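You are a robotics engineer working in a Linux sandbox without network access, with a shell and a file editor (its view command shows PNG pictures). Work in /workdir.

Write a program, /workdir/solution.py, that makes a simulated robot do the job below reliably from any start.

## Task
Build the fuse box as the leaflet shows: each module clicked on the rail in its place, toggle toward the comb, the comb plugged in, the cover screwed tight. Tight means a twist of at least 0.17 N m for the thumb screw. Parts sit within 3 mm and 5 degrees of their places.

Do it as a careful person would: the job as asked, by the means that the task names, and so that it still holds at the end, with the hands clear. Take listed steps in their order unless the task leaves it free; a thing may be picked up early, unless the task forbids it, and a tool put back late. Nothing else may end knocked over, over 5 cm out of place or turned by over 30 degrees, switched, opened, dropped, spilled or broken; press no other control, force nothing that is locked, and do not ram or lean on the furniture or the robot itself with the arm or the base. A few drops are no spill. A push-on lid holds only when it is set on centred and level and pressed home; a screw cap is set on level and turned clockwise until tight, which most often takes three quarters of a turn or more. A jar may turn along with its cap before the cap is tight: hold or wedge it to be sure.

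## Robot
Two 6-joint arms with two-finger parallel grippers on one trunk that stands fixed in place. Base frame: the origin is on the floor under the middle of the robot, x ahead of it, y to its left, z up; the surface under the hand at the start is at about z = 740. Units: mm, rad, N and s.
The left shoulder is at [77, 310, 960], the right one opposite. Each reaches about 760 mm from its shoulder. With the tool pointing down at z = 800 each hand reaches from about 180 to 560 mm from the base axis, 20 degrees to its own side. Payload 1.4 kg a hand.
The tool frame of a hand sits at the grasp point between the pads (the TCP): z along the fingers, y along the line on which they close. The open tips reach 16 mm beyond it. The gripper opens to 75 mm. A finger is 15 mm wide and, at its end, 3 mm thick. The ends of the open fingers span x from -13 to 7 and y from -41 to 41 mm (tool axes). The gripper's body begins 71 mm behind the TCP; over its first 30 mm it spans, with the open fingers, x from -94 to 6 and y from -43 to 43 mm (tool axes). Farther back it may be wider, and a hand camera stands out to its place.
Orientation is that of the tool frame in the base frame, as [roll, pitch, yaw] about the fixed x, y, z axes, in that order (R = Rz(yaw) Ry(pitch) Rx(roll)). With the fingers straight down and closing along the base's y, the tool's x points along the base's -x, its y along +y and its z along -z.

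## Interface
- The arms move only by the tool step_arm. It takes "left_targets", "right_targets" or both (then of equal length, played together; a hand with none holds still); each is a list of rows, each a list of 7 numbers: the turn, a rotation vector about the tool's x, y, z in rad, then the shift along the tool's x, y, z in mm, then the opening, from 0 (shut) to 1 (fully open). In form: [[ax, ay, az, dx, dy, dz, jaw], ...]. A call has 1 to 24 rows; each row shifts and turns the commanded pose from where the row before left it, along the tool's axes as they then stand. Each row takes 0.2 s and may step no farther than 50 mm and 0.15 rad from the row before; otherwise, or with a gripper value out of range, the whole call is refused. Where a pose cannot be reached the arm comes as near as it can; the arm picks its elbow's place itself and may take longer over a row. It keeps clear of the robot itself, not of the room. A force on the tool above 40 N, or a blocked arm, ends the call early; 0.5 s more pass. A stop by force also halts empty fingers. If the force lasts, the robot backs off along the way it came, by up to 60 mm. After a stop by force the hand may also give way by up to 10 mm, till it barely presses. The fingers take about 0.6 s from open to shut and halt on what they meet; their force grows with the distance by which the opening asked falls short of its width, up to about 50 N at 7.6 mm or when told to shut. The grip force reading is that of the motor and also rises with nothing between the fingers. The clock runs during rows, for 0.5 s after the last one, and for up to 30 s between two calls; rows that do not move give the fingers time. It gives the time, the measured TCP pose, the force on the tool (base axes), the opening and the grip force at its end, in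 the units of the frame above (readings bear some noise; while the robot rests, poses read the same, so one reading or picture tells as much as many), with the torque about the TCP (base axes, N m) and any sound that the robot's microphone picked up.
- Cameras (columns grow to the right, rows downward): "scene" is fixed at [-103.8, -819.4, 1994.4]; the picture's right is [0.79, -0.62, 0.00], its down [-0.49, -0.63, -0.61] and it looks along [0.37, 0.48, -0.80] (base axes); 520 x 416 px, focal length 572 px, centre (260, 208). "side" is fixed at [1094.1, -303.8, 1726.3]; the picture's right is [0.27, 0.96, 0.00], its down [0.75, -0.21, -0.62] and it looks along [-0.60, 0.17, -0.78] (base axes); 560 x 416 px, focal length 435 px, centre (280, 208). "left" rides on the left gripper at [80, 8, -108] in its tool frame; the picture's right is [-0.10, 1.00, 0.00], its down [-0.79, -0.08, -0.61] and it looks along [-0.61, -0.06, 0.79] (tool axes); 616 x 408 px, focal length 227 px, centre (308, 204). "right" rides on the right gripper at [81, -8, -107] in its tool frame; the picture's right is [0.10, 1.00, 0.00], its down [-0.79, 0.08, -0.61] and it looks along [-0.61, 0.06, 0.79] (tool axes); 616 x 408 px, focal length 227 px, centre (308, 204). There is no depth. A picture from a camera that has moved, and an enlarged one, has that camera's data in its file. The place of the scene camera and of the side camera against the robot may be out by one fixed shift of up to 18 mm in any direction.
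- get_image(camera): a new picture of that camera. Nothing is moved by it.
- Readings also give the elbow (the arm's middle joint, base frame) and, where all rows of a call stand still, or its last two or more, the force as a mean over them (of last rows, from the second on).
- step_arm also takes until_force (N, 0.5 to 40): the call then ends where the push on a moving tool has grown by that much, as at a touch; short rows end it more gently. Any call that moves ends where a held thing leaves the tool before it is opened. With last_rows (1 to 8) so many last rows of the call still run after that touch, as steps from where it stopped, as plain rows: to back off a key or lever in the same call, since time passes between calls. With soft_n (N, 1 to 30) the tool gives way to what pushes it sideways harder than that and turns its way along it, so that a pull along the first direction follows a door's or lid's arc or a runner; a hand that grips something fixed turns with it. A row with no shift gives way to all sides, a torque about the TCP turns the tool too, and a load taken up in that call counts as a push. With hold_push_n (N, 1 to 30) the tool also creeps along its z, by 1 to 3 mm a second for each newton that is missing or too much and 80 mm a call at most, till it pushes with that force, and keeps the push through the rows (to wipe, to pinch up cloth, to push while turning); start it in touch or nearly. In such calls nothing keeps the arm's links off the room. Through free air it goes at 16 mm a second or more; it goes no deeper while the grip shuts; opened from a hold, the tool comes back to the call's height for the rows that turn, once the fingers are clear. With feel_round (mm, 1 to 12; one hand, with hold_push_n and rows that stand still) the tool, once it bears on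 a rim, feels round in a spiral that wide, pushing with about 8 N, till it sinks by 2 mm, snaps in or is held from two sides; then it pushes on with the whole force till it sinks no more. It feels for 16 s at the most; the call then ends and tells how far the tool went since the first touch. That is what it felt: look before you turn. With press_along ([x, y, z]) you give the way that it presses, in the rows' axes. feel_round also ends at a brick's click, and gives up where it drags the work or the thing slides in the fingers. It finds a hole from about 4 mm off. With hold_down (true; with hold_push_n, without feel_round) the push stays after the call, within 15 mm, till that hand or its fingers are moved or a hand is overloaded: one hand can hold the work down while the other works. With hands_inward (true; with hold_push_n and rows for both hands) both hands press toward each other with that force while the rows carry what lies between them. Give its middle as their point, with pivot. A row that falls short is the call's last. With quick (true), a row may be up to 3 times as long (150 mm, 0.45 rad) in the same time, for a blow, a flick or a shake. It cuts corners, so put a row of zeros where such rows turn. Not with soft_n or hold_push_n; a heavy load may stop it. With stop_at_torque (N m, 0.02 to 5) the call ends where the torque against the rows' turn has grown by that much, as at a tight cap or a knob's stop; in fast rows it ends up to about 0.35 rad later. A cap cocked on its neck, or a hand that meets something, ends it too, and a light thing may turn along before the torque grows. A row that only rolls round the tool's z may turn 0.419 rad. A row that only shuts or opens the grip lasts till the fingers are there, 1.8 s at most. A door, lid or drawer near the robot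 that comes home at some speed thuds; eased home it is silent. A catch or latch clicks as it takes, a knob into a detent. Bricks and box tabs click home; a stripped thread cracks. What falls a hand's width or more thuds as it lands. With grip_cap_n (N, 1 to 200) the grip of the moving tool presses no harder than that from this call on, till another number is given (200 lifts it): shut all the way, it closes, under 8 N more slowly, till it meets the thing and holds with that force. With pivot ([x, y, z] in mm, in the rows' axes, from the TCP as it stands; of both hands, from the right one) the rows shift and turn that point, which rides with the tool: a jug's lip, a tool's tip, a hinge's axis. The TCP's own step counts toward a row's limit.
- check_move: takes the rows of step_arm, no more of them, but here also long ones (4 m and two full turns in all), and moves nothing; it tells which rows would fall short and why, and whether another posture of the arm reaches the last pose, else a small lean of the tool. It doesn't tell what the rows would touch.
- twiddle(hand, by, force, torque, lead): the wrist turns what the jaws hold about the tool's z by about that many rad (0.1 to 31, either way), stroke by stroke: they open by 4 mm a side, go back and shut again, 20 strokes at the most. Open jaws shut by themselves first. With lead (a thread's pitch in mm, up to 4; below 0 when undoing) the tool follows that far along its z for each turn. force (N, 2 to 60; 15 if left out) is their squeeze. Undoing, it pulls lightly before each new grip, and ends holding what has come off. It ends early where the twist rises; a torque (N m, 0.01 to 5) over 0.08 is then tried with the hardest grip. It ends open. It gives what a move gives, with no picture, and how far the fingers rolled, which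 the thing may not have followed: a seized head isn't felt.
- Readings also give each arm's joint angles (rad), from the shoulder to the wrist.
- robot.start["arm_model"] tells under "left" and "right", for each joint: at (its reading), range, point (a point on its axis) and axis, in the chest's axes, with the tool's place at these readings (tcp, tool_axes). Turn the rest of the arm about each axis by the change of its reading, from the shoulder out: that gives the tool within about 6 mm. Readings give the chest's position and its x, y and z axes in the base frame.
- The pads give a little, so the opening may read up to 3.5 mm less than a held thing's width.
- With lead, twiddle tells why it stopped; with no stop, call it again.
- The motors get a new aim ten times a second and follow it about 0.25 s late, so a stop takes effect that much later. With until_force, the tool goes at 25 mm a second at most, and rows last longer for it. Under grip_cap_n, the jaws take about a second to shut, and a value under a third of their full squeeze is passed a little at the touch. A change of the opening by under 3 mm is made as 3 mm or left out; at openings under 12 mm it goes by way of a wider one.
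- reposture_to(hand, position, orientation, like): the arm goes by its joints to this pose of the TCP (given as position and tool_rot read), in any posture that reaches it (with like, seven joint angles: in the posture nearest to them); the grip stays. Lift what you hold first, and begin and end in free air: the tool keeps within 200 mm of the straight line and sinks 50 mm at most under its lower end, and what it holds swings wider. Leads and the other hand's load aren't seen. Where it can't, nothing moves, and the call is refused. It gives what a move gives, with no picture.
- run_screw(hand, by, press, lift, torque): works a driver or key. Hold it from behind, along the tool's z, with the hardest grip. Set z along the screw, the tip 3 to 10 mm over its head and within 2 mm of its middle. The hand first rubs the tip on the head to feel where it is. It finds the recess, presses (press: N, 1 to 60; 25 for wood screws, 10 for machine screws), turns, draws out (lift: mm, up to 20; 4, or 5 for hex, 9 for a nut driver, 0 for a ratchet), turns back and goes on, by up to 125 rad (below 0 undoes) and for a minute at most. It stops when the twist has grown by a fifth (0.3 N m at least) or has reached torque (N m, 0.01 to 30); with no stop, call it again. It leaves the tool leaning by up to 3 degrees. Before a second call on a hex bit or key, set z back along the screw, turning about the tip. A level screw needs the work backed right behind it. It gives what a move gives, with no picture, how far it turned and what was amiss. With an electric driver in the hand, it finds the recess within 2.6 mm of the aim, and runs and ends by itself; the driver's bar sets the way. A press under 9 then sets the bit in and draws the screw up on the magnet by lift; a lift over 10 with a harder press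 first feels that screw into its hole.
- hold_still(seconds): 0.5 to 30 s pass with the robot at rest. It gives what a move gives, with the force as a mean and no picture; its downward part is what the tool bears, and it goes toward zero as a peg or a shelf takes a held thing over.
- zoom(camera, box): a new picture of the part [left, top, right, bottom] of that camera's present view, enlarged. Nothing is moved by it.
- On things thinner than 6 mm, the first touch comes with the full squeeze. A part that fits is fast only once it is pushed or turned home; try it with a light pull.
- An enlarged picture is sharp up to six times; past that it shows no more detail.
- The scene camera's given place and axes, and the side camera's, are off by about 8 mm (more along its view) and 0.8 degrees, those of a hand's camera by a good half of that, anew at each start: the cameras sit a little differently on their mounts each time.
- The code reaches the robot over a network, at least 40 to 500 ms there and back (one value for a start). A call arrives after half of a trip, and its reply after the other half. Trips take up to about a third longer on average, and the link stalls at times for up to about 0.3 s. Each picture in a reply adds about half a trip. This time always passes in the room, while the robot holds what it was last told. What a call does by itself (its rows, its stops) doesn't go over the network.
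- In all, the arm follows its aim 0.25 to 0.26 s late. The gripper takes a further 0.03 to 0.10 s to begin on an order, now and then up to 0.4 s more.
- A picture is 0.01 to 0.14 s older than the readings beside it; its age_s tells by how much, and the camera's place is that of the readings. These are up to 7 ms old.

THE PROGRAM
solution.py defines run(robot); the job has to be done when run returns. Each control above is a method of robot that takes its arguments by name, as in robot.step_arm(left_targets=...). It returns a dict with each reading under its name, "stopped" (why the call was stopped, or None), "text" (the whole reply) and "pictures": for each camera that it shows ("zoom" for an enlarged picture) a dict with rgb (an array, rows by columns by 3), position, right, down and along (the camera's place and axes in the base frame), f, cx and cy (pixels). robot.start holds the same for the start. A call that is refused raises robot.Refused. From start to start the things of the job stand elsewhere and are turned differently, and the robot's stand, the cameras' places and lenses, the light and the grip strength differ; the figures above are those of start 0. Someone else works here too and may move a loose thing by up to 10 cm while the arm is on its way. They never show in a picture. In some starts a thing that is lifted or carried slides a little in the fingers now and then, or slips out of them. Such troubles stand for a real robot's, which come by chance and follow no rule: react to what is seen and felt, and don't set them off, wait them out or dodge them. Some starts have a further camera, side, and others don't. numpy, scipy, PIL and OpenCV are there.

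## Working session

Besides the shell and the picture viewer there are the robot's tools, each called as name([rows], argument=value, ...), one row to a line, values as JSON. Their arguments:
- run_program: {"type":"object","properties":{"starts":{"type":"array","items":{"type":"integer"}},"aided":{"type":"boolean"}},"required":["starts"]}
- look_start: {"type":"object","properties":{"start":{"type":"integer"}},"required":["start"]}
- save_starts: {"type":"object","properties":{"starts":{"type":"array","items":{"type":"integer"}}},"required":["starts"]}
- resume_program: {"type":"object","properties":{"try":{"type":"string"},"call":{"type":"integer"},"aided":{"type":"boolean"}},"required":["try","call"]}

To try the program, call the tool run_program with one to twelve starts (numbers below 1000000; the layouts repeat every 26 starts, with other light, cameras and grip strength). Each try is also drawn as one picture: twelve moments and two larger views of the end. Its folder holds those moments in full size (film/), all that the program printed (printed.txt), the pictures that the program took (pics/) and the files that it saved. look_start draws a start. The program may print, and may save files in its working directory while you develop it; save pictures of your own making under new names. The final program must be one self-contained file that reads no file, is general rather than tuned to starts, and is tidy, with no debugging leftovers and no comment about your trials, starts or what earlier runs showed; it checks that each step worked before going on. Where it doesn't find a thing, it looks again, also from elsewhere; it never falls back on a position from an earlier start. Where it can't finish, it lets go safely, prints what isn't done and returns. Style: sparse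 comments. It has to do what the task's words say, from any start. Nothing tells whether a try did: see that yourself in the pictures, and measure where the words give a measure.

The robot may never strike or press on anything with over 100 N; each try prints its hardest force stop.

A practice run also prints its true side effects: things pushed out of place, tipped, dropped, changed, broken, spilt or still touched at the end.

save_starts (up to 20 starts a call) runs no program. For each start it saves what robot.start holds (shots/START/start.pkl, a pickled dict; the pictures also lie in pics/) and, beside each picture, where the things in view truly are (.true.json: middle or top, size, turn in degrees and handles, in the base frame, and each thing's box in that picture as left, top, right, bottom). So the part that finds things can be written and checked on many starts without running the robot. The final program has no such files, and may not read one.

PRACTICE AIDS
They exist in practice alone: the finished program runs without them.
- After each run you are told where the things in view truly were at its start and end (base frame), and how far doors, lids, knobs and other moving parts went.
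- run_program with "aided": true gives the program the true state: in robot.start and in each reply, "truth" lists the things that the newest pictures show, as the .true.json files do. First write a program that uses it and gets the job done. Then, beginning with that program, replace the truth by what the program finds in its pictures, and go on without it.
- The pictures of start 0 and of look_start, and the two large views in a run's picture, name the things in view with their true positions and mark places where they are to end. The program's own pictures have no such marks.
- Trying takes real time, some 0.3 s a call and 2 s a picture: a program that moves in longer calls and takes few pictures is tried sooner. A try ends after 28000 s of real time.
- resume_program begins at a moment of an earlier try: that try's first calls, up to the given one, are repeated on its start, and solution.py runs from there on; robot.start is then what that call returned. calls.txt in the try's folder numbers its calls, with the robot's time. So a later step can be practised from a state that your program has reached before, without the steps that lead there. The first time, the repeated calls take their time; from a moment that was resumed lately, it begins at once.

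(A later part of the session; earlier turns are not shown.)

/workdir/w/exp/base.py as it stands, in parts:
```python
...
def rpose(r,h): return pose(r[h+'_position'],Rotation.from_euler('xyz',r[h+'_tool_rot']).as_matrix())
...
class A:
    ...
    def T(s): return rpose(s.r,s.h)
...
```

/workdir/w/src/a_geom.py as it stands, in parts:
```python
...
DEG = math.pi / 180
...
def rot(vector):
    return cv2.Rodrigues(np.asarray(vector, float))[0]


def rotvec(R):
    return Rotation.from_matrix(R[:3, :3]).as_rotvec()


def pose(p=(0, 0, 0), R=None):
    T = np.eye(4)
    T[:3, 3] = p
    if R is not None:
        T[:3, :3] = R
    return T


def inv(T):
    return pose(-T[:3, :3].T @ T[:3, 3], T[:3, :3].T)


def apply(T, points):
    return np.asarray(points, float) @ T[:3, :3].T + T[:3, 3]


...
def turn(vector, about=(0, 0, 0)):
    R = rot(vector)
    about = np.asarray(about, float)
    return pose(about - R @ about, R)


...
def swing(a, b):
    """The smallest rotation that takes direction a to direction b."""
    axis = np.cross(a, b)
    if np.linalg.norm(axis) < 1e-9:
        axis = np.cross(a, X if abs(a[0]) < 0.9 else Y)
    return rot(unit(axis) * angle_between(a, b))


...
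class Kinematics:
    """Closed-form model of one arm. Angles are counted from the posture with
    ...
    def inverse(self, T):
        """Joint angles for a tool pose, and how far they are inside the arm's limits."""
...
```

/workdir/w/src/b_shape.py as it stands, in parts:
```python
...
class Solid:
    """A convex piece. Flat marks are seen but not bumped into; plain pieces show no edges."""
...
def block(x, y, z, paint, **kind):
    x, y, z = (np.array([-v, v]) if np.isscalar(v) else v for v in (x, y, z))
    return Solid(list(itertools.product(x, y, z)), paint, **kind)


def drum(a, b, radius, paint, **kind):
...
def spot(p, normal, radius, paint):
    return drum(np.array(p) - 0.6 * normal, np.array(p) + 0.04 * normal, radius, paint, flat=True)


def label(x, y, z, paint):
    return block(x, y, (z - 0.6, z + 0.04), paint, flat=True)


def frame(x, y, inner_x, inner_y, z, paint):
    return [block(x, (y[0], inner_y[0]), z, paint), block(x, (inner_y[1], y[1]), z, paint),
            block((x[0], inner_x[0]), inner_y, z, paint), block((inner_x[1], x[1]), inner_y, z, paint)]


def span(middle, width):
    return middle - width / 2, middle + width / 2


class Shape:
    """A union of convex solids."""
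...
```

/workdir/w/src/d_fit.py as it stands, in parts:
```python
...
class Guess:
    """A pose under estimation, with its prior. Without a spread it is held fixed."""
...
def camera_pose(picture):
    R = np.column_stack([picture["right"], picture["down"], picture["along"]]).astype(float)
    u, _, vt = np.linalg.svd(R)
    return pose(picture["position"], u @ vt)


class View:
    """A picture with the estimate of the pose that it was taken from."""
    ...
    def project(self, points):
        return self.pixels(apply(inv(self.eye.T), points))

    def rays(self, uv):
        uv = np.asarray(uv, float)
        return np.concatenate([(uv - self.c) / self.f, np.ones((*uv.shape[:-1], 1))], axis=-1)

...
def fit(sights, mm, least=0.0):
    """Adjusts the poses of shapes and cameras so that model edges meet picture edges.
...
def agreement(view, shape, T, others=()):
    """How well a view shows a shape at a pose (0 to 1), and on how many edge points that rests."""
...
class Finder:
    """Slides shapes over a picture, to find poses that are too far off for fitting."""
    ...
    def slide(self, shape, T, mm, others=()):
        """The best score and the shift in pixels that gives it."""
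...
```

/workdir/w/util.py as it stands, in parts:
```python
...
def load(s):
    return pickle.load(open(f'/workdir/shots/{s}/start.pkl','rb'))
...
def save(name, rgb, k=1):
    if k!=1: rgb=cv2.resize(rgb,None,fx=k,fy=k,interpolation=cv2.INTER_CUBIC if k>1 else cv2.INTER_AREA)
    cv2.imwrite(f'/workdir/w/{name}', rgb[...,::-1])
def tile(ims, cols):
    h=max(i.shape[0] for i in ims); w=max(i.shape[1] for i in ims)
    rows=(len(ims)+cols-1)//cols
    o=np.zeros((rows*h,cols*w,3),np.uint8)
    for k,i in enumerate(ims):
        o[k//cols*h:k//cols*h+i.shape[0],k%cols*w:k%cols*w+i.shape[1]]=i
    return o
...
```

```bash
cd /workdir/w; cat > src/c_models.py <<'E'
from b_shape import *

# ---------------------------------------------------------------- the things of the job
# Each is modelled as it sits in the finished box: x along the rail, y toward the bars, z up.

FLOOR, RAIL_Y, RAIL_TOP, PITCH = 21.0, -12.0, 28.5, 18.0
WALL_TOP, POST_X, POST_TOP = 43.0, 110.0, 89.0
SOCKET_X, SOCKET_Y, SOCKET_TOP = 46.0, 58.0, 29.5
SHOULDER, NOSE, PIN_Y = 50.0, 72.0, -32.0
COVER_TOP, RIB_TOP, RIBS_Y = 54.5, 71.5, (-51.2, 27.2)
RATINGS = ("orange", "blue", "blue", "yellow", "yellow", "red")


def box_shape():
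    s = [block(150, 105, (0, 17.5), "wood"), block(127, 82, (17.5, FLOOR), "white", plain=True),
         block(85, span(RAIL_Y, 35), (FLOOR, RAIL_TOP), "steel")]
    s += frame((-130, 130), (-85, 85), (-127, 127), (-82, 82), (17.5, WALL_TOP), "white")
    for e in (-1, 1):
        s += [drum((e * POST_X, 0, FLOOR), (e * POST_X, 0, POST_TOP), 8.1, "white"),
              spot((e * POST_X, 0, POST_TOP), Z, 2.7, "black"),
              block(span(e * 76.4, 7.5), span(RAIL_Y, 30), (RAIL_TOP, 42.7), "black"),
              block(span(e * SOCKET_X, 70.8), span(SOCKET_Y, 12.8), (FLOOR - 0.5, FLOOR + 0.1), "any", flat=True, plain=True)]
        s += frame(span(e * SOCKET_X, 77), span(SOCKET_Y, 19), span(e * SOCKET_X, 70.8), span(SOCKET_Y, 12.8),
                   (FLOOR, SOCKET_TOP), "white")
    s += [label(span((k - 1.5) * PITCH, 17), span(38.2, 15), FLOOR, c) for k, c in enumerate(RATINGS)]
    return Shape(s)


def module_shape(width, colour):
    w, hole = width / 2, (width - 17.5) / 2
    return Shape([block(w, 41, (7.4, SHOULDER), "white"), block(w, (-41, -17.9), (0, 7.4), "white"),
                  block(w, (17.9, 41), (0, 7.4), "white"), block(w - 0.2, 22.4, (SHOULDER, NOSE), colour),
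                  block(w - 3.4, (-14.2, -7.5), (NOSE, 79.2), "black"), label(w - 1.8, (-17, 1), NOSE, "black"),
                  spot((hole, PIN_Y, SHOULDER), Z, 3.1, "black"), spot((hole, -PIN_Y, SHOULDER), Z, 3.0, "steel")])


def bar_shape(colour):
    s = [block(35, 5.95, (0, 28), colour)]
    for x in (np.arange(6) - 2.5) * 11.1:
        s += [spot((x, 0, 28), Z, 3.0, "any")] + [spot((x, e * 5.95, 18.6), e * Y, 2.5, "black") for e in (-1, 1)]
    return Shape(s)


def comb_shape():
    pins = [drum((k * PITCH, 0, 0), (k * PITCH, 0, 7.5), 2.1, "copper") for k in range(-3, 4)]
    return Shape([block(60.5, 8.8, (7.5, 10), "copper"), block(60.5, 3, (10, 23.5), "black")] + pins)


def cover_shape():
    s = frame((-134, 134), (-89, 89), (-131, 131), (-86, 86), (0, COVER_TOP), "white")
    s += frame((-131, 131), (-86, 86), (-72.9, 72.9), span(RAIL_Y, 46.6), (COVER_TOP - 3, COVER_TOP), "white")
    s += [block(72.5, span(y, 6.2), (COVER_TOP, RIB_TOP - 0.5), "white") for y in RIBS_Y]
    s += [spot((e * POST_X, 0, COVER_TOP), Z, 3.2, "black") for e in (-1, 1)]
    sign = [(-100, 47.5), (-70, 47.5), (-85, 73.3)]
    s.append(Solid([(x, y, COVER_TOP + z) for x, y in sign for z in (-0.6, 0.04)], "yellow", flat=True))
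    return Shape(s)


BOX, COMB, COVER = box_shape(), comb_shape(), cover_shape()
MODULE = module_shape(35.4, "white")
BREAKERS = {colour: module_shape(17.5, colour) for colour in RATINGS}
BARS = {colour: bar_shape(colour) for colour in ("blue", "green")}
SCREW = Shape([drum((0, 0, 18), (0, 0, 29.8), 12.2, "black"), drum((0, 0, 0), (0, 0, 18), 2.2, "steel")])
E
cat >> exp/viz.py <<'E'
from c_models import *
def plot(series,w=420,h=330):
    ims=[]
    for title,curves in series:
        im=np.full((h,w,3),255,np.uint8); P=np.vstack(curves); lo,hi=P.min(0),P.max(0)+1e-9
        for c,col in zip(curves,[(200,0,0),(0,0,220),(0,150,0),(0,0,0)]):
            q=((np.array(c)-lo)/(hi-lo)*[w-30,-(h-50)]+[15,h-15]).astype(np.int32); cv2.polylines(im,[q],False,col,1,cv2.LINE_AA)
            for p in q: cv2.circle(im,tuple(int(x) for x in p),2,col,-1)
        cv2.putText(im,f'{title} x {lo[0]:.1f}..{hi[0]:.1f} y {lo[1]:.1f}..{hi[1]:.1f}',(5,15),0,.5,(0,0,0),1); ims.append(im)
    return ims
def fingers(w):
    return [Shape([Solid([(x,e*y,z) for x,z,t in((7,16,3),(-4,16,3),(7,-60,24),(-80,-60,24)) for y in(w/2,w/2+t)],'black')]) for e in(-1,1)]+[Shape([block((-94,8),60,(-190,-60),'black')])]
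def wide(v,S,T,mm=50):
    F=Finder(v,1); H=[]
    for a in(-5,0,5):
        T1=turn(Z*a*DEG,T[:3,3])@T; s,px=F.slide(S,T1,mm); C=v.eye.T
        r0=v.rays(v.project(apply(T1,S.middle))); r1=v.rays(v.project(apply(T1,S.middle))+px)
        H.append((s,turn(rotvec(swing(C[:3,:3]@r0,C[:3,:3]@r1)),C[:3,3])@T1))
    out=[]
    for s,T1 in sorted(H,key=lambda h:-h[0])[:2]+[(0,T)]:
        G=Guess(T1,15,4); fit([(v,S,G,[])],12); G=Guess(G.T,15,4); fit([(v,S,G,[])],5); out.append((agreement(v,S,G.T)[0],G))
    return max(out,key=lambda o:o[0])
E
cat > exp/an1.py <<'E'
from viz import *
log=pickle.load(open('/workdir/runs/009_start10/right.pkl','rb'));s=load(10);k=Kinematics(s['arm_model']['right'],np.array(s['chest position']))
B=pose([601,-43,740],rot(-Z*90*DEG)); FG=fingers(75); E=np.eye(4); rows=[]
for i,l in enumerate(log):
    if l['tag']!='pic': continue
    C=camera_pose(l['pic']); T=rpose(l['r'],'right'); M=inv(T)@C
    v=View(l['pic'],Guess(C)); v.riders=[(f,inv(M),4) for f in FG]
    a,G=wide(v,BOX,E@B) if not rows or log[i-1]['tag']=='dither' else (0,Guess(E@B,15,4))
    fit([(v,BOX,G,[])],4); a=agreement(v,BOX,G.T)[0]; E=G.T@inv(B); Tt=inv(E)@T
    rows.append((log[i-1]['tag'],k.inverse(l['cmd'])[0],k.inverse(T)[0],k.inverse(Tt)[0],a,Tt[:3,3]-T[:3,3],l['cmd'][:3,3]-T[:3,3],np.sqrt(np.diag(G.covariance))))
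R=[r for r in rows if r[0]=='ramp']; print(np.round([r[4] for r in rows],2), R[0][7])
qc,q,qt=(np.array([r[i] for r in R])*1000 for i in(1,2,3))
print((qt-q).mean(0), np.array([r[5] for r in R]).mean(0))
save('a.png',tile(plot([(f'j{j+1}',[np.c_[qc[:,j],q[:,j]]-qc[0,j],np.c_[qc[:,j],qt[:,j]-(qt-q).mean(0)[j]]-qc[0,j]]) for j in range(6)]),3))
for r in rows:
    if r[0]=='dither': print(np.round((r[1]-r[2])*1000),np.round((r[3]-r[2])*1000),np.round(r[5],1),np.round(r[6],1))
E
cd exp; python3 an1.py
```

```text
[0.46 0.45 0.46 0.45 0.46 0.45 0.45 0.46 0.46 0.46 0.46 0.46 0.46 0.46 0.45 0.46 0.46 0.45 0.45 0.44 0.45 0.46 0.45 0.45 0.47 0.46 0.45 0.45 0.44 0.45 0.45 0.44 0.44
 0.45 0.46 0.47 0.47 0.46 0.48 0.48 0.45 0.45 0.46 0.46 0.46 0.46 0.46 0.47 0.46 0.47 0.47 0.46 0.46 0.45 0.47 0.45 0.45 0.44 0.46 0.44 0.46 0.47 0.46] [0.382 0.162 0.369 0.003 0.004 0.002]
[-17.743  32.873 -25.443  30.365  35.741  42.241] [  0.626  -5.204 -10.601]
[ 3. -1. -7.  2. -4. -3.] [-17.  33. -24.  29.  36.  44.] [  0.4  -5.3 -11. ] [0.9 1.7 2.8]
[ 2. -2.  3. -3. -2. -1.] [-17.  31. -21.  26.  36.  42.] [  0.   -4.9 -10.3] [-0.2  0.6  0.4]
[ -1.   1. -10.   2.  -2.  -1.] [-14.  34. -27.  31.  35.  41.] [ -0.1  -3.6 -10.6] [2.2 0.7 2.7]
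[  2.  -5. -12.   3.  -2.  -3.] [-15.  36. -30.  33.  34.  41.] [  0.2  -3.9 -10.8] [2.  2.3 5.8]
[  1.  -1. -12.   2.   0.   1.] [-19.  38. -38.  42.  42.  44.] [  1.2  -4.6 -10.1] [2.1 1.3 4.4]
[ 0. -1. -9.  0. -1.  1.] [-20.  30. -19.  27.  37.  42.] [  1.   -5.7 -10.7] [1.8 1.4 3.3]
[ -2.   0. -14.   4.   1.   3.] [-16.  33. -24.  28.  36.  42.] [  0.7  -3.9 -11.1] [2.8 0.6 4.1]
[ -1.   1. -12.   3.   1.   3.] [-16.  31. -21.  26.  36.  42.] [  0.4  -4.2 -11. ] [2.4 0.6 3. ]
[ -1.   2. -11.   3.  -2.  -0.] [-17.  32. -24.  29.  34.  43.] [  0.4  -5.1 -10.6] [2.1 0.7 2.2]
[ 2. -5.  3. -8. -4. -3.] [-15.  34. -27.  31.  35.  42.] [  0.5  -3.9 -10.7] [0.9 1.1 2. ]
```

View /workdir/w/a.png

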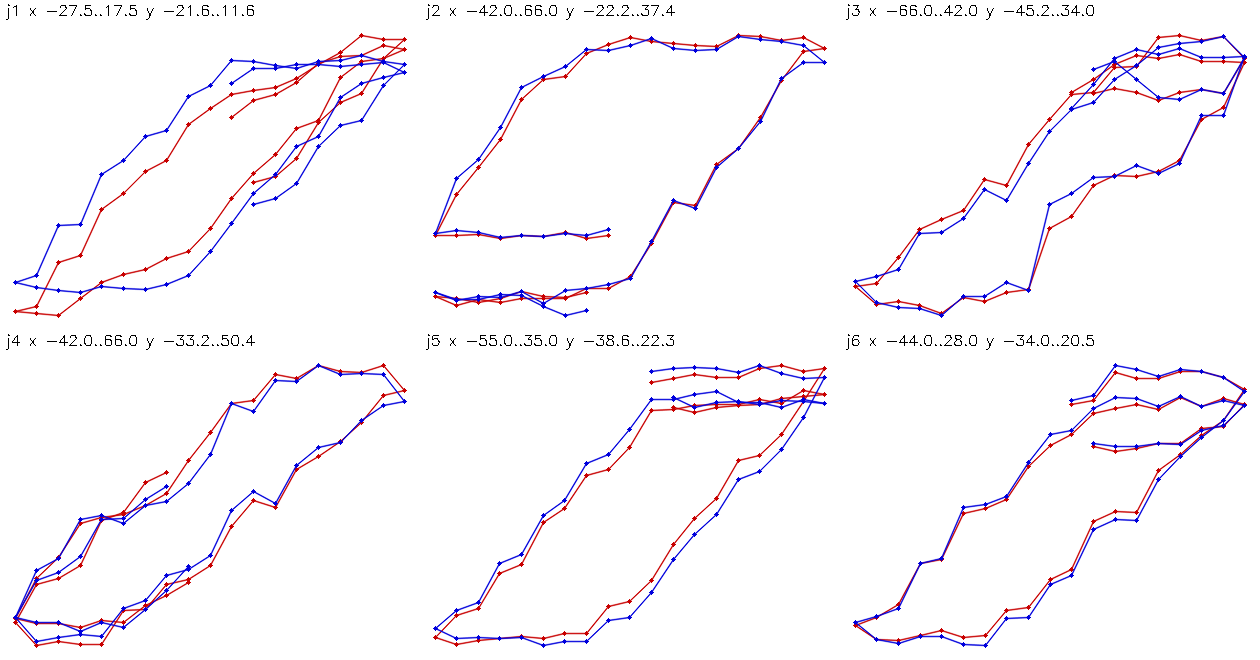

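```bash
cd /workdir; ls; ls w w/src w/exp runs; wc -l w/src/*.py w/exp/*.py w/util.py; cat w/src/a_geom.py
```

```text
pics
runs
shots
solution.py
start0
w
runs:
002_start6
004_start2
005_start2
005_start21
006_start2
006_start25
006_start7
007_start2
007_start7
008_start10
008_start2
009_start10

w:
a.png
b.png
c.png
exp
k0.py
m.png
s.png
src
util.py
v.png

w/exp:
__pycache__
an1.py
base.py
boxfit.pkl
m_box.py
m_box2.py
m_parts.py
viz.py

w/src:
__pycache__
a_geom.py
b_shape.py
c_models.py
d_fit.py
  165 w/src/a_geom.py
  136 w/src/b_shape.py
   63 w/src/c_models.py
  301 w/src/d_fit.py
   16 w/exp/an1.py
   55 w/exp/base.py
   34 w/exp/m_box.py
   17 w/exp/m_box2.py
   67 w/exp/m_parts.py
   70 w/exp/viz.py
   42 w/util.py
  966 total
import itertools
import math

import cv2
import numpy as np
from scipy.spatial import ConvexHull
from scipy.spatial.transform import Rotation

TABLE = 740.0
X, Y, Z = np.eye(3)
DEG = math.pi / 180


# ---------------------------------------------------------------- rigid poses

def unit(v):
    v = np.asarray(v, float)
    return v / max(np.linalg.norm(v), 1e-12)


def rot(vector):
    return cv2.Rodrigues(np.asarray(vector, float))[0]


def rotvec(R):
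    return Rotation.from_matrix(R[:3, :3]).as_rotvec()


def pose(p=(0, 0, 0), R=None):
    T = np.eye(4)
    T[:3, 3] = p
    if R is not None:
        T[:3, :3] = R
    return T


def inv(T):
    return pose(-T[:3, :3].T @ T[:3, 3], T[:3, :3].T)


def apply(T, points):
    return np.asarray(points, float) @ T[:3, :3].T + T[:3, 3]


def shift(x=0.0, y=0.0, z=0.0):
    return pose((x, y, z))


def turn(vector, about=(0, 0, 0)):
    R = rot(vector)
    about = np.asarray(about, float)
    return pose(about - R @ about, R)


def gap(A, B):
    """Distance and angle between two poses."""
    cos = (np.sum(A[:3, :3] * B[:3, :3]) - 1) / 2
    return float(np.linalg.norm(A[:3, 3] - B[:3, 3])), math.acos(min(1.0, max(-1.0, cos)))


def blend(A, B, t):
    R = rot(t * rotvec(B[:3, :3] @ A[:3, :3].T)) @ A[:3, :3]
    return pose((1 - t) * A[:3, 3] + t * B[:3, 3], R)


def angle_between(a, b):
    return math.acos(min(1.0, max(-1.0, float(unit(a) @ unit(b)))))


def swing(a, b):
    """The smallest rotation that takes direction a to direction b."""
    axis = np.cross(a, b)
    if np.linalg.norm(axis) < 1e-9:
        axis = np.cross(a, X if abs(a[0]) < 0.9 else Y)
    return rot(unit(axis) * angle_between(a, b))


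def wrap(a):
    return (a + math.pi) % (2 * math.pi) - math.pi


def heading(v):
    return math.atan2(v[1], v[0])


def tool_pose(p, along, closing):
    z = unit(along)
    y = unit(closing - z * (z @ closing))
    return pose(p, np.column_stack([np.cross(y, z), y, z]))


# ---------------------------------------------------------------- kinematics

class Kinematics:
    """Closed-form model of one arm. Angles are counted from the posture with
    the upper arm upright, the forearm ahead and the tool pointing down."""

    REST = np.array([0, 0, 1, 1, 1, 0]) * math.pi / 2
    AXES = np.array([Z, Y, Y, Y, X, Z])
    DOWN = np.diag([-1.0, 1.0, -1.0])
    REAL = [0, 1, 3, 4, 5, 6]

    def __init__(self, model, chest):
        T = np.eye(4)
        points, axes = [], []
        for k, j in enumerate(self.REAL):
            axis, point = unit(model["axis"][j]), np.array(model["point"][j])
            points.append(apply(T, point) + chest)
            axes.append(T[:3, :3] @ axis)
            T = T @ turn(axis * (self.REST[k] - model["at"][j]), point)
        self.points = np.array(points)
        self.sign = np.sign(np.sum(np.array(axes) * self.AXES, axis=1))
        self.tcp = apply(T, model["tcp"]) + chest
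        ends = (np.array(model["range"])[self.REAL] - self.REST[:, None]) * self.sign[:, None]
        self.low, self.high = ends.min(axis=1), ends.max(axis=1)
        p = self.points
        self.wrist = np.array([p[5, 0], p[5, 1], p[4, 2]])
        self.upper = p[2, 2] - p[1, 2]
        self.fore = math.hypot(p[3, 0] - p[2, 0], p[3, 2] - p[2, 2])
        self.bend = math.atan2(p[3, 0] - p[2, 0], p[3, 2] - p[2, 2])

    def angles(self, readings):
        return (np.array(readings)[self.REAL] - self.REST) * self.sign

    def readings(self, q):
        return np.insert(q * self.sign + self.REST, 2, 0.0).tolist()

    def chain(self, q):
        """Joint places, joint axes and the tool pose."""
        R, p = np.eye(3), np.zeros(3)
        points, axes = np.empty((6, 3)), np.empty((6, 3))
        for k in range(6):
            points[k], axes[k] = R @ self.points[k] + p, R @ self.AXES[k]
            R = R @ rot(self.AXES[k] * q[k])
            p = points[k] - R @ self.points[k]
        return points, axes, pose(R @ self.tcp + p, R @ self.DOWN)

    def forward(self, q):
        return self.chain(q)[2]

    def jacobian(self, q):
        points, axes, T = self.chain(q)
        return np.vstack([np.cross(axes, T[:3, 3] - points).T, axes.T])

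    def inverse(self, T):
        """Joint angles for a tool pose, and how far they are inside the arm's limits."""
        R = T[:3, :3] @ self.DOWN
        w = T[:3, 3] + R @ (self.wrist - self.tcp)
        base = self.points[0]
        yaw = math.atan2(w[1] - base[1], w[0] - base[0])
        c, s = math.cos(yaw), math.sin(yaw)
        M = np.array([[c, s, 0], [-s, c, 0], [0, 0, 1]]) @ R
        lean = math.asin(min(1.0, max(-1.0, -M[1, 2])))
        pitch = math.atan2(M[0, 2], M[2, 2])
        roll = math.atan2(M[1, 0], M[1, 1])
        drop = self.points[3, 2] - self.wrist[2]
        r = math.hypot(w[0] - base[0], w[1] - base[1]) + drop * math.sin(pitch) - (self.points[1, 0] - base[0])
        h = w[2] + drop * math.cos(pitch) - self.points[1, 2]
        d = math.hypot(r, h)
        spare = (self.upper + self.fore - d) / 120
        cos = (d * d - self.upper ** 2 - self.fore ** 2) / (2 * self.upper * self.fore)
        elbow = math.acos(min(1.0, max(-1.0, cos)))
        shoulder = math.atan2(r, h) - math.atan2(self.fore * math.sin(elbow), self.upper + self.fore * math.cos(elbow))
        q = np.array([yaw, shoulder, elbow - self.bend, wrap(pitch - shoulder - elbow + self.bend), lean, roll])
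        return q, min(spare, (q - self.low).min(), (self.high - q).min())
```

```bash
cd /workdir; cat w/src/b_shape.py w/src/c_models.py
```

```text
from a_geom import *

# ---------------------------------------------------------------- solid models

# Paint: chroma (red-green, yellow-blue), the share of it left in glare, and the range of brightness.
PAINTS = {
    "white": (0.0, 0.0, 0.0, 45, 999),
    "black": (0.0, -0.04, 0.0, 0, 135),
    "steel": (0.0, 0.0, 0.0, 0, 999),
    "wood": (0.10, 0.27, 0.5, 25, 999),
    "blue": (-0.23, -0.52, 0.3, 30, 999),
    "green": (-0.56, 0.27, 0.3, 30, 999),
    "red": (0.72, 0.36, 0.5, 40, 999),
    "orange": (0.40, 0.53, 0.65, 40, 999),
    "yellow": (0.13, 0.68, 0.5, 40, 999),
    "copper": (0.46, 0.46, 0.6, 25, 999),
    "any": (0.0, 0.0, 0.0, 0, 999),
}
PAINT = {name: k for k, name in enumerate(PAINTS)}
PAINT_TABLE = np.array(list(PAINTS.values()), np.float32)
ANY = PAINT["any"]


def chroma(rgb):
    r, g, b = rgb[..., 0], rgb[..., 1], rgb[..., 2]
    top = np.maximum(np.maximum(r, g), b)
    return (r - g) / (top + 20), ((r + g) / 2 - b) / (top + 20), top


def likeness(rgb, paint):
    """How well colours agree with paints, from 0 to 1."""
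    u, v, top = chroma(rgb)
    pu, pv, least, low, high = np.moveaxis(PAINT_TABLE[paint], -1, 0)
    share = np.clip((u * pu + v * pv) / (pu * pu + pv * pv + 1e-6), least, 1.25)
    off = ((u - share * pu) ** 2 + (v - share * pv) ** 2) / 0.11 ** 2
    off = off + (np.maximum(np.maximum(low - top, top - high), 0) / 30) ** 2
    return np.where(paint == ANY, 1.0, 1 / (1 + off * off))


class Solid:
    """A convex piece. Flat marks are seen but not bumped into; plain pieces show no edges."""

    def __init__(self, corners, paint, flat=False, plain=False):
        self.corners = np.array(corners, float)
        self.paint, self.flat, self.plain = PAINT[paint], flat, plain
        hull = ConvexHull(self.corners)
        faces = hull.equations
        self.planes = faces[np.sort(np.unique(np.round(faces, 4) + 0.0, axis=0, return_index=True)[1])]
        self.edges = []
        for i, others in enumerate(hull.neighbors):
            for k, j in enumerate(others):
                if i < j and faces[i, :3] @ faces[j, :3] < 0.99999 and not plain:
                    a, b = self.corners[np.delete(hull.simplices[i], k)]
                    self.edges.append((a, b, faces[i, :3], faces[j, :3]))


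def block(x, y, z, paint, **kind):
    x, y, z = (np.array([-v, v]) if np.isscalar(v) else v for v in (x, y, z))
    return Solid(list(itertools.product(x, y, z)), paint, **kind)


def drum(a, b, radius, paint, **kind):
    a, b = np.array(a, float), np.array(b, float)
    sides = 12 if radius < 6 else 20
    t = np.arange(sides) * 2 * math.pi / sides
    ring = np.column_stack([np.cos(t), np.sin(t), 0 * t]) * radius * 3 / (2 + math.cos(math.pi / sides))
    ring = ring @ swing(Z, unit(b - a)).T
    return Solid(np.vstack([a + ring, b + ring]), paint, **kind)


def spot(p, normal, radius, paint):
    return drum(np.array(p) - 0.6 * normal, np.array(p) + 0.04 * normal, radius, paint, flat=True)


def label(x, y, z, paint):
    return block(x, y, (z - 0.6, z + 0.04), paint, flat=True)


def frame(x, y, inner_x, inner_y, z, paint):
    return [block(x, (y[0], inner_y[0]), z, paint), block(x, (inner_y[1], y[1]), z, paint),
            block((x[0], inner_x[0]), inner_y, z, paint), block((inner_x[1], x[1]), inner_y, z, paint)]


def span(middle, width):
    return middle - width / 2, middle + width / 2


class Shape:
    """A union of convex solids."""

    def __init__(self, solids):
        self.solids = solids
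        self.planes = np.vstack([s.planes for s in solids])
        counts = [len(s.planes) for s in solids]
        self.first = np.cumsum([0] + counts[:-1])
        self.owner = np.repeat(np.arange(len(solids)), counts)
        self.paints = np.array([s.paint for s in solids])
        self.edges = np.array([e for s in solids for e in s.edges]).reshape(-1, 4, 3)
        self.corners = np.vstack([s.corners for s in solids if not s.flat])
        self.low, self.high = self.corners.min(axis=0), self.corners.max(axis=0)
        self.middle = (self.low + self.high) / 2
        self.radius = float(np.linalg.norm(self.corners - self.middle, axis=1).max())
        self.bulk = Shape([s for s in solids if not s.flat]) if any(s.flat for s in solids) else self
        self._skin = None

    def cast(self, eye, rays, swell=0.0, faces=False):
        """Inverse depth of the first hit of each ray (0 for none), with its paint and normal if asked."""
        away = swell - self.planes[:, 3] - self.planes[:, :3] @ eye
        away[np.abs(away) < 1e-3] = 1e-3
        w = (self.planes[:, :3] / away[:, None]).astype(np.float32) @ rays.T.astype(np.float32)
        back = (away > 0)[:, None]
        entries = np.where(back, np.float32(1e6), w)
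        near = np.minimum.reduceat(entries, self.first, axis=0)
        far = np.maximum.reduceat(np.where(back, w, np.float32(0)), self.first, axis=0)
        near = np.where(near > np.maximum(far, 0), near, 0)
        solid = near.argmax(axis=0)
        depth = near[solid, np.arange(len(rays))]
        if not faces:
            return depth
        plane = ((entries == depth) & (self.owner[:, None] == solid)).argmax(axis=0)
        return depth, np.where(depth > 0, self.paints[solid], -1), self.planes[plane, :3]

    def distance(self, points):
        """A lower bound of the signed distance of points from the shape."""
        bulk = self.bulk
        d = bulk.planes[:, :3].astype(np.float32) @ points.T.astype(np.float32) + bulk.planes[:, 3:].astype(np.float32)
        return np.maximum.reduceat(d, bulk.first, axis=0).min(axis=0)

    @property
    def skin(self):
        """Points along all edges."""
        if self._skin is None:
            step = max(5.0, self.radius / 14)
            points = np.vstack([np.linspace(a, b, int(np.linalg.norm(b - a) / step) + 2) for a, b, _, _ in self.bulk.edges])
            self._skin = points[np.unique(np.round(points / 2.5), axis=0, return_index=True)[1]]
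        return self._skin
from b_shape import *

# ---------------------------------------------------------------- the things of the job
# Each is modelled as it sits in the finished box: x along the rail, y toward the bars, z up.

FLOOR, RAIL_Y, RAIL_TOP, PITCH = 21.0, -12.0, 28.5, 18.0
WALL_TOP, POST_X, POST_TOP = 43.0, 110.0, 89.0
SOCKET_X, SOCKET_Y, SOCKET_TOP = 46.0, 58.0, 29.5
SHOULDER, NOSE, PIN_Y = 50.0, 72.0, -32.0
COVER_TOP, RIB_TOP, RIBS_Y = 54.5, 71.5, (-51.2, 27.2)
RATINGS = ("orange", "blue", "blue", "yellow", "yellow", "red")


def box_shape():
    s = [block(150, 105, (0, 17.5), "wood"), block(127, 82, (17.5, FLOOR), "white", plain=True),
         block(85, span(RAIL_Y, 35), (FLOOR, RAIL_TOP), "steel")]
    s += frame((-130, 130), (-85, 85), (-127, 127), (-82, 82), (17.5, WALL_TOP), "white")
    for e in (-1, 1):
        s += [drum((e * POST_X, 0, FLOOR), (e * POST_X, 0, POST_TOP), 8.1, "white"),
              spot((e * POST_X, 0, POST_TOP), Z, 2.7, "black"),
              block(span(e * 76.4, 7.5), span(RAIL_Y, 30), (RAIL_TOP, 42.7), "black"),
              block(span(e * SOCKET_X, 70.8), span(SOCKET_Y, 12.8), (FLOOR - 0.5, FLOOR + 0.1), "any", flat=True, plain=True)]
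        s += frame(span(e * SOCKET_X, 77), span(SOCKET_Y, 19), span(e * SOCKET_X, 70.8), span(SOCKET_Y, 12.8),
                   (FLOOR, SOCKET_TOP), "white")
    s += [label(span((k - 1.5) * PITCH, 17), span(38.2, 15), FLOOR, c) for k, c in enumerate(RATINGS)]
    return Shape(s)


def module_shape(width, colour):
    w, hole = width / 2, (width - 17.5) / 2
    return Shape([block(w, 41, (7.4, SHOULDER), "white"), block(w, (-41, -17.9), (0, 7.4), "white"),
                  block(w, (17.9, 41), (0, 7.4), "white"), block(w - 0.2, 22.4, (SHOULDER, NOSE), colour),
                  block(w - 3.4, (-14.2, -7.5), (NOSE, 79.2), "black"), label(w - 1.8, (-17, 1), NOSE, "black"),
                  spot((hole, PIN_Y, SHOULDER), Z, 3.1, "black"), spot((hole, -PIN_Y, SHOULDER), Z, 3.0, "steel")])


def bar_shape(colour):
    s = [block(35, 5.95, (0, 28), colour)]
    for x in (np.arange(6) - 2.5) * 11.1:
        s += [spot((x, 0, 28), Z, 3.0, "any")] + [spot((x, e * 5.95, 18.6), e * Y, 2.5, "black") for e in (-1, 1)]
    return Shape(s)


def comb_shape():
    pins = [drum((k * PITCH, 0, 0), (k * PITCH, 0, 7.5), 2.1, "copper") for k in range(-3, 4)]
    return Shape([block(60.5, 8.8, (7.5, 10), "copper"), block(60.5, 3, (10, 23.5), "black")] + pins)


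def cover_shape():
    s = frame((-134, 134), (-89, 89), (-131, 131), (-86, 86), (0, COVER_TOP), "white")
    s += frame((-131, 131), (-86, 86), (-72.9, 72.9), span(RAIL_Y, 46.6), (COVER_TOP - 3, COVER_TOP), "white")
    s += [block(72.5, span(y, 6.2), (COVER_TOP, RIB_TOP - 0.5), "white") for y in RIBS_Y]
    s += [spot((e * POST_X, 0, COVER_TOP), Z, 3.2, "black") for e in (-1, 1)]
    sign = [(-100, 47.5), (-70, 47.5), (-85, 73.3)]
    s.append(Solid([(x, y, COVER_TOP + z) for x, y in sign for z in (-0.6, 0.04)], "yellow", flat=True))
    return Shape(s)


BOX, COMB, COVER = box_shape(), comb_shape(), cover_shape()
MODULE = module_shape(35.4, "white")
BREAKERS = {colour: module_shape(17.5, colour) for colour in RATINGS}
BARS = {colour: bar_shape(colour) for colour in ("blue", "green")}
SCREW = Shape([drum((0, 0, 18), (0, 0, 29.8), 12.2, "black"), drum((0, 0, 0), (0, 0, 18), 2.2, "steel")])
```

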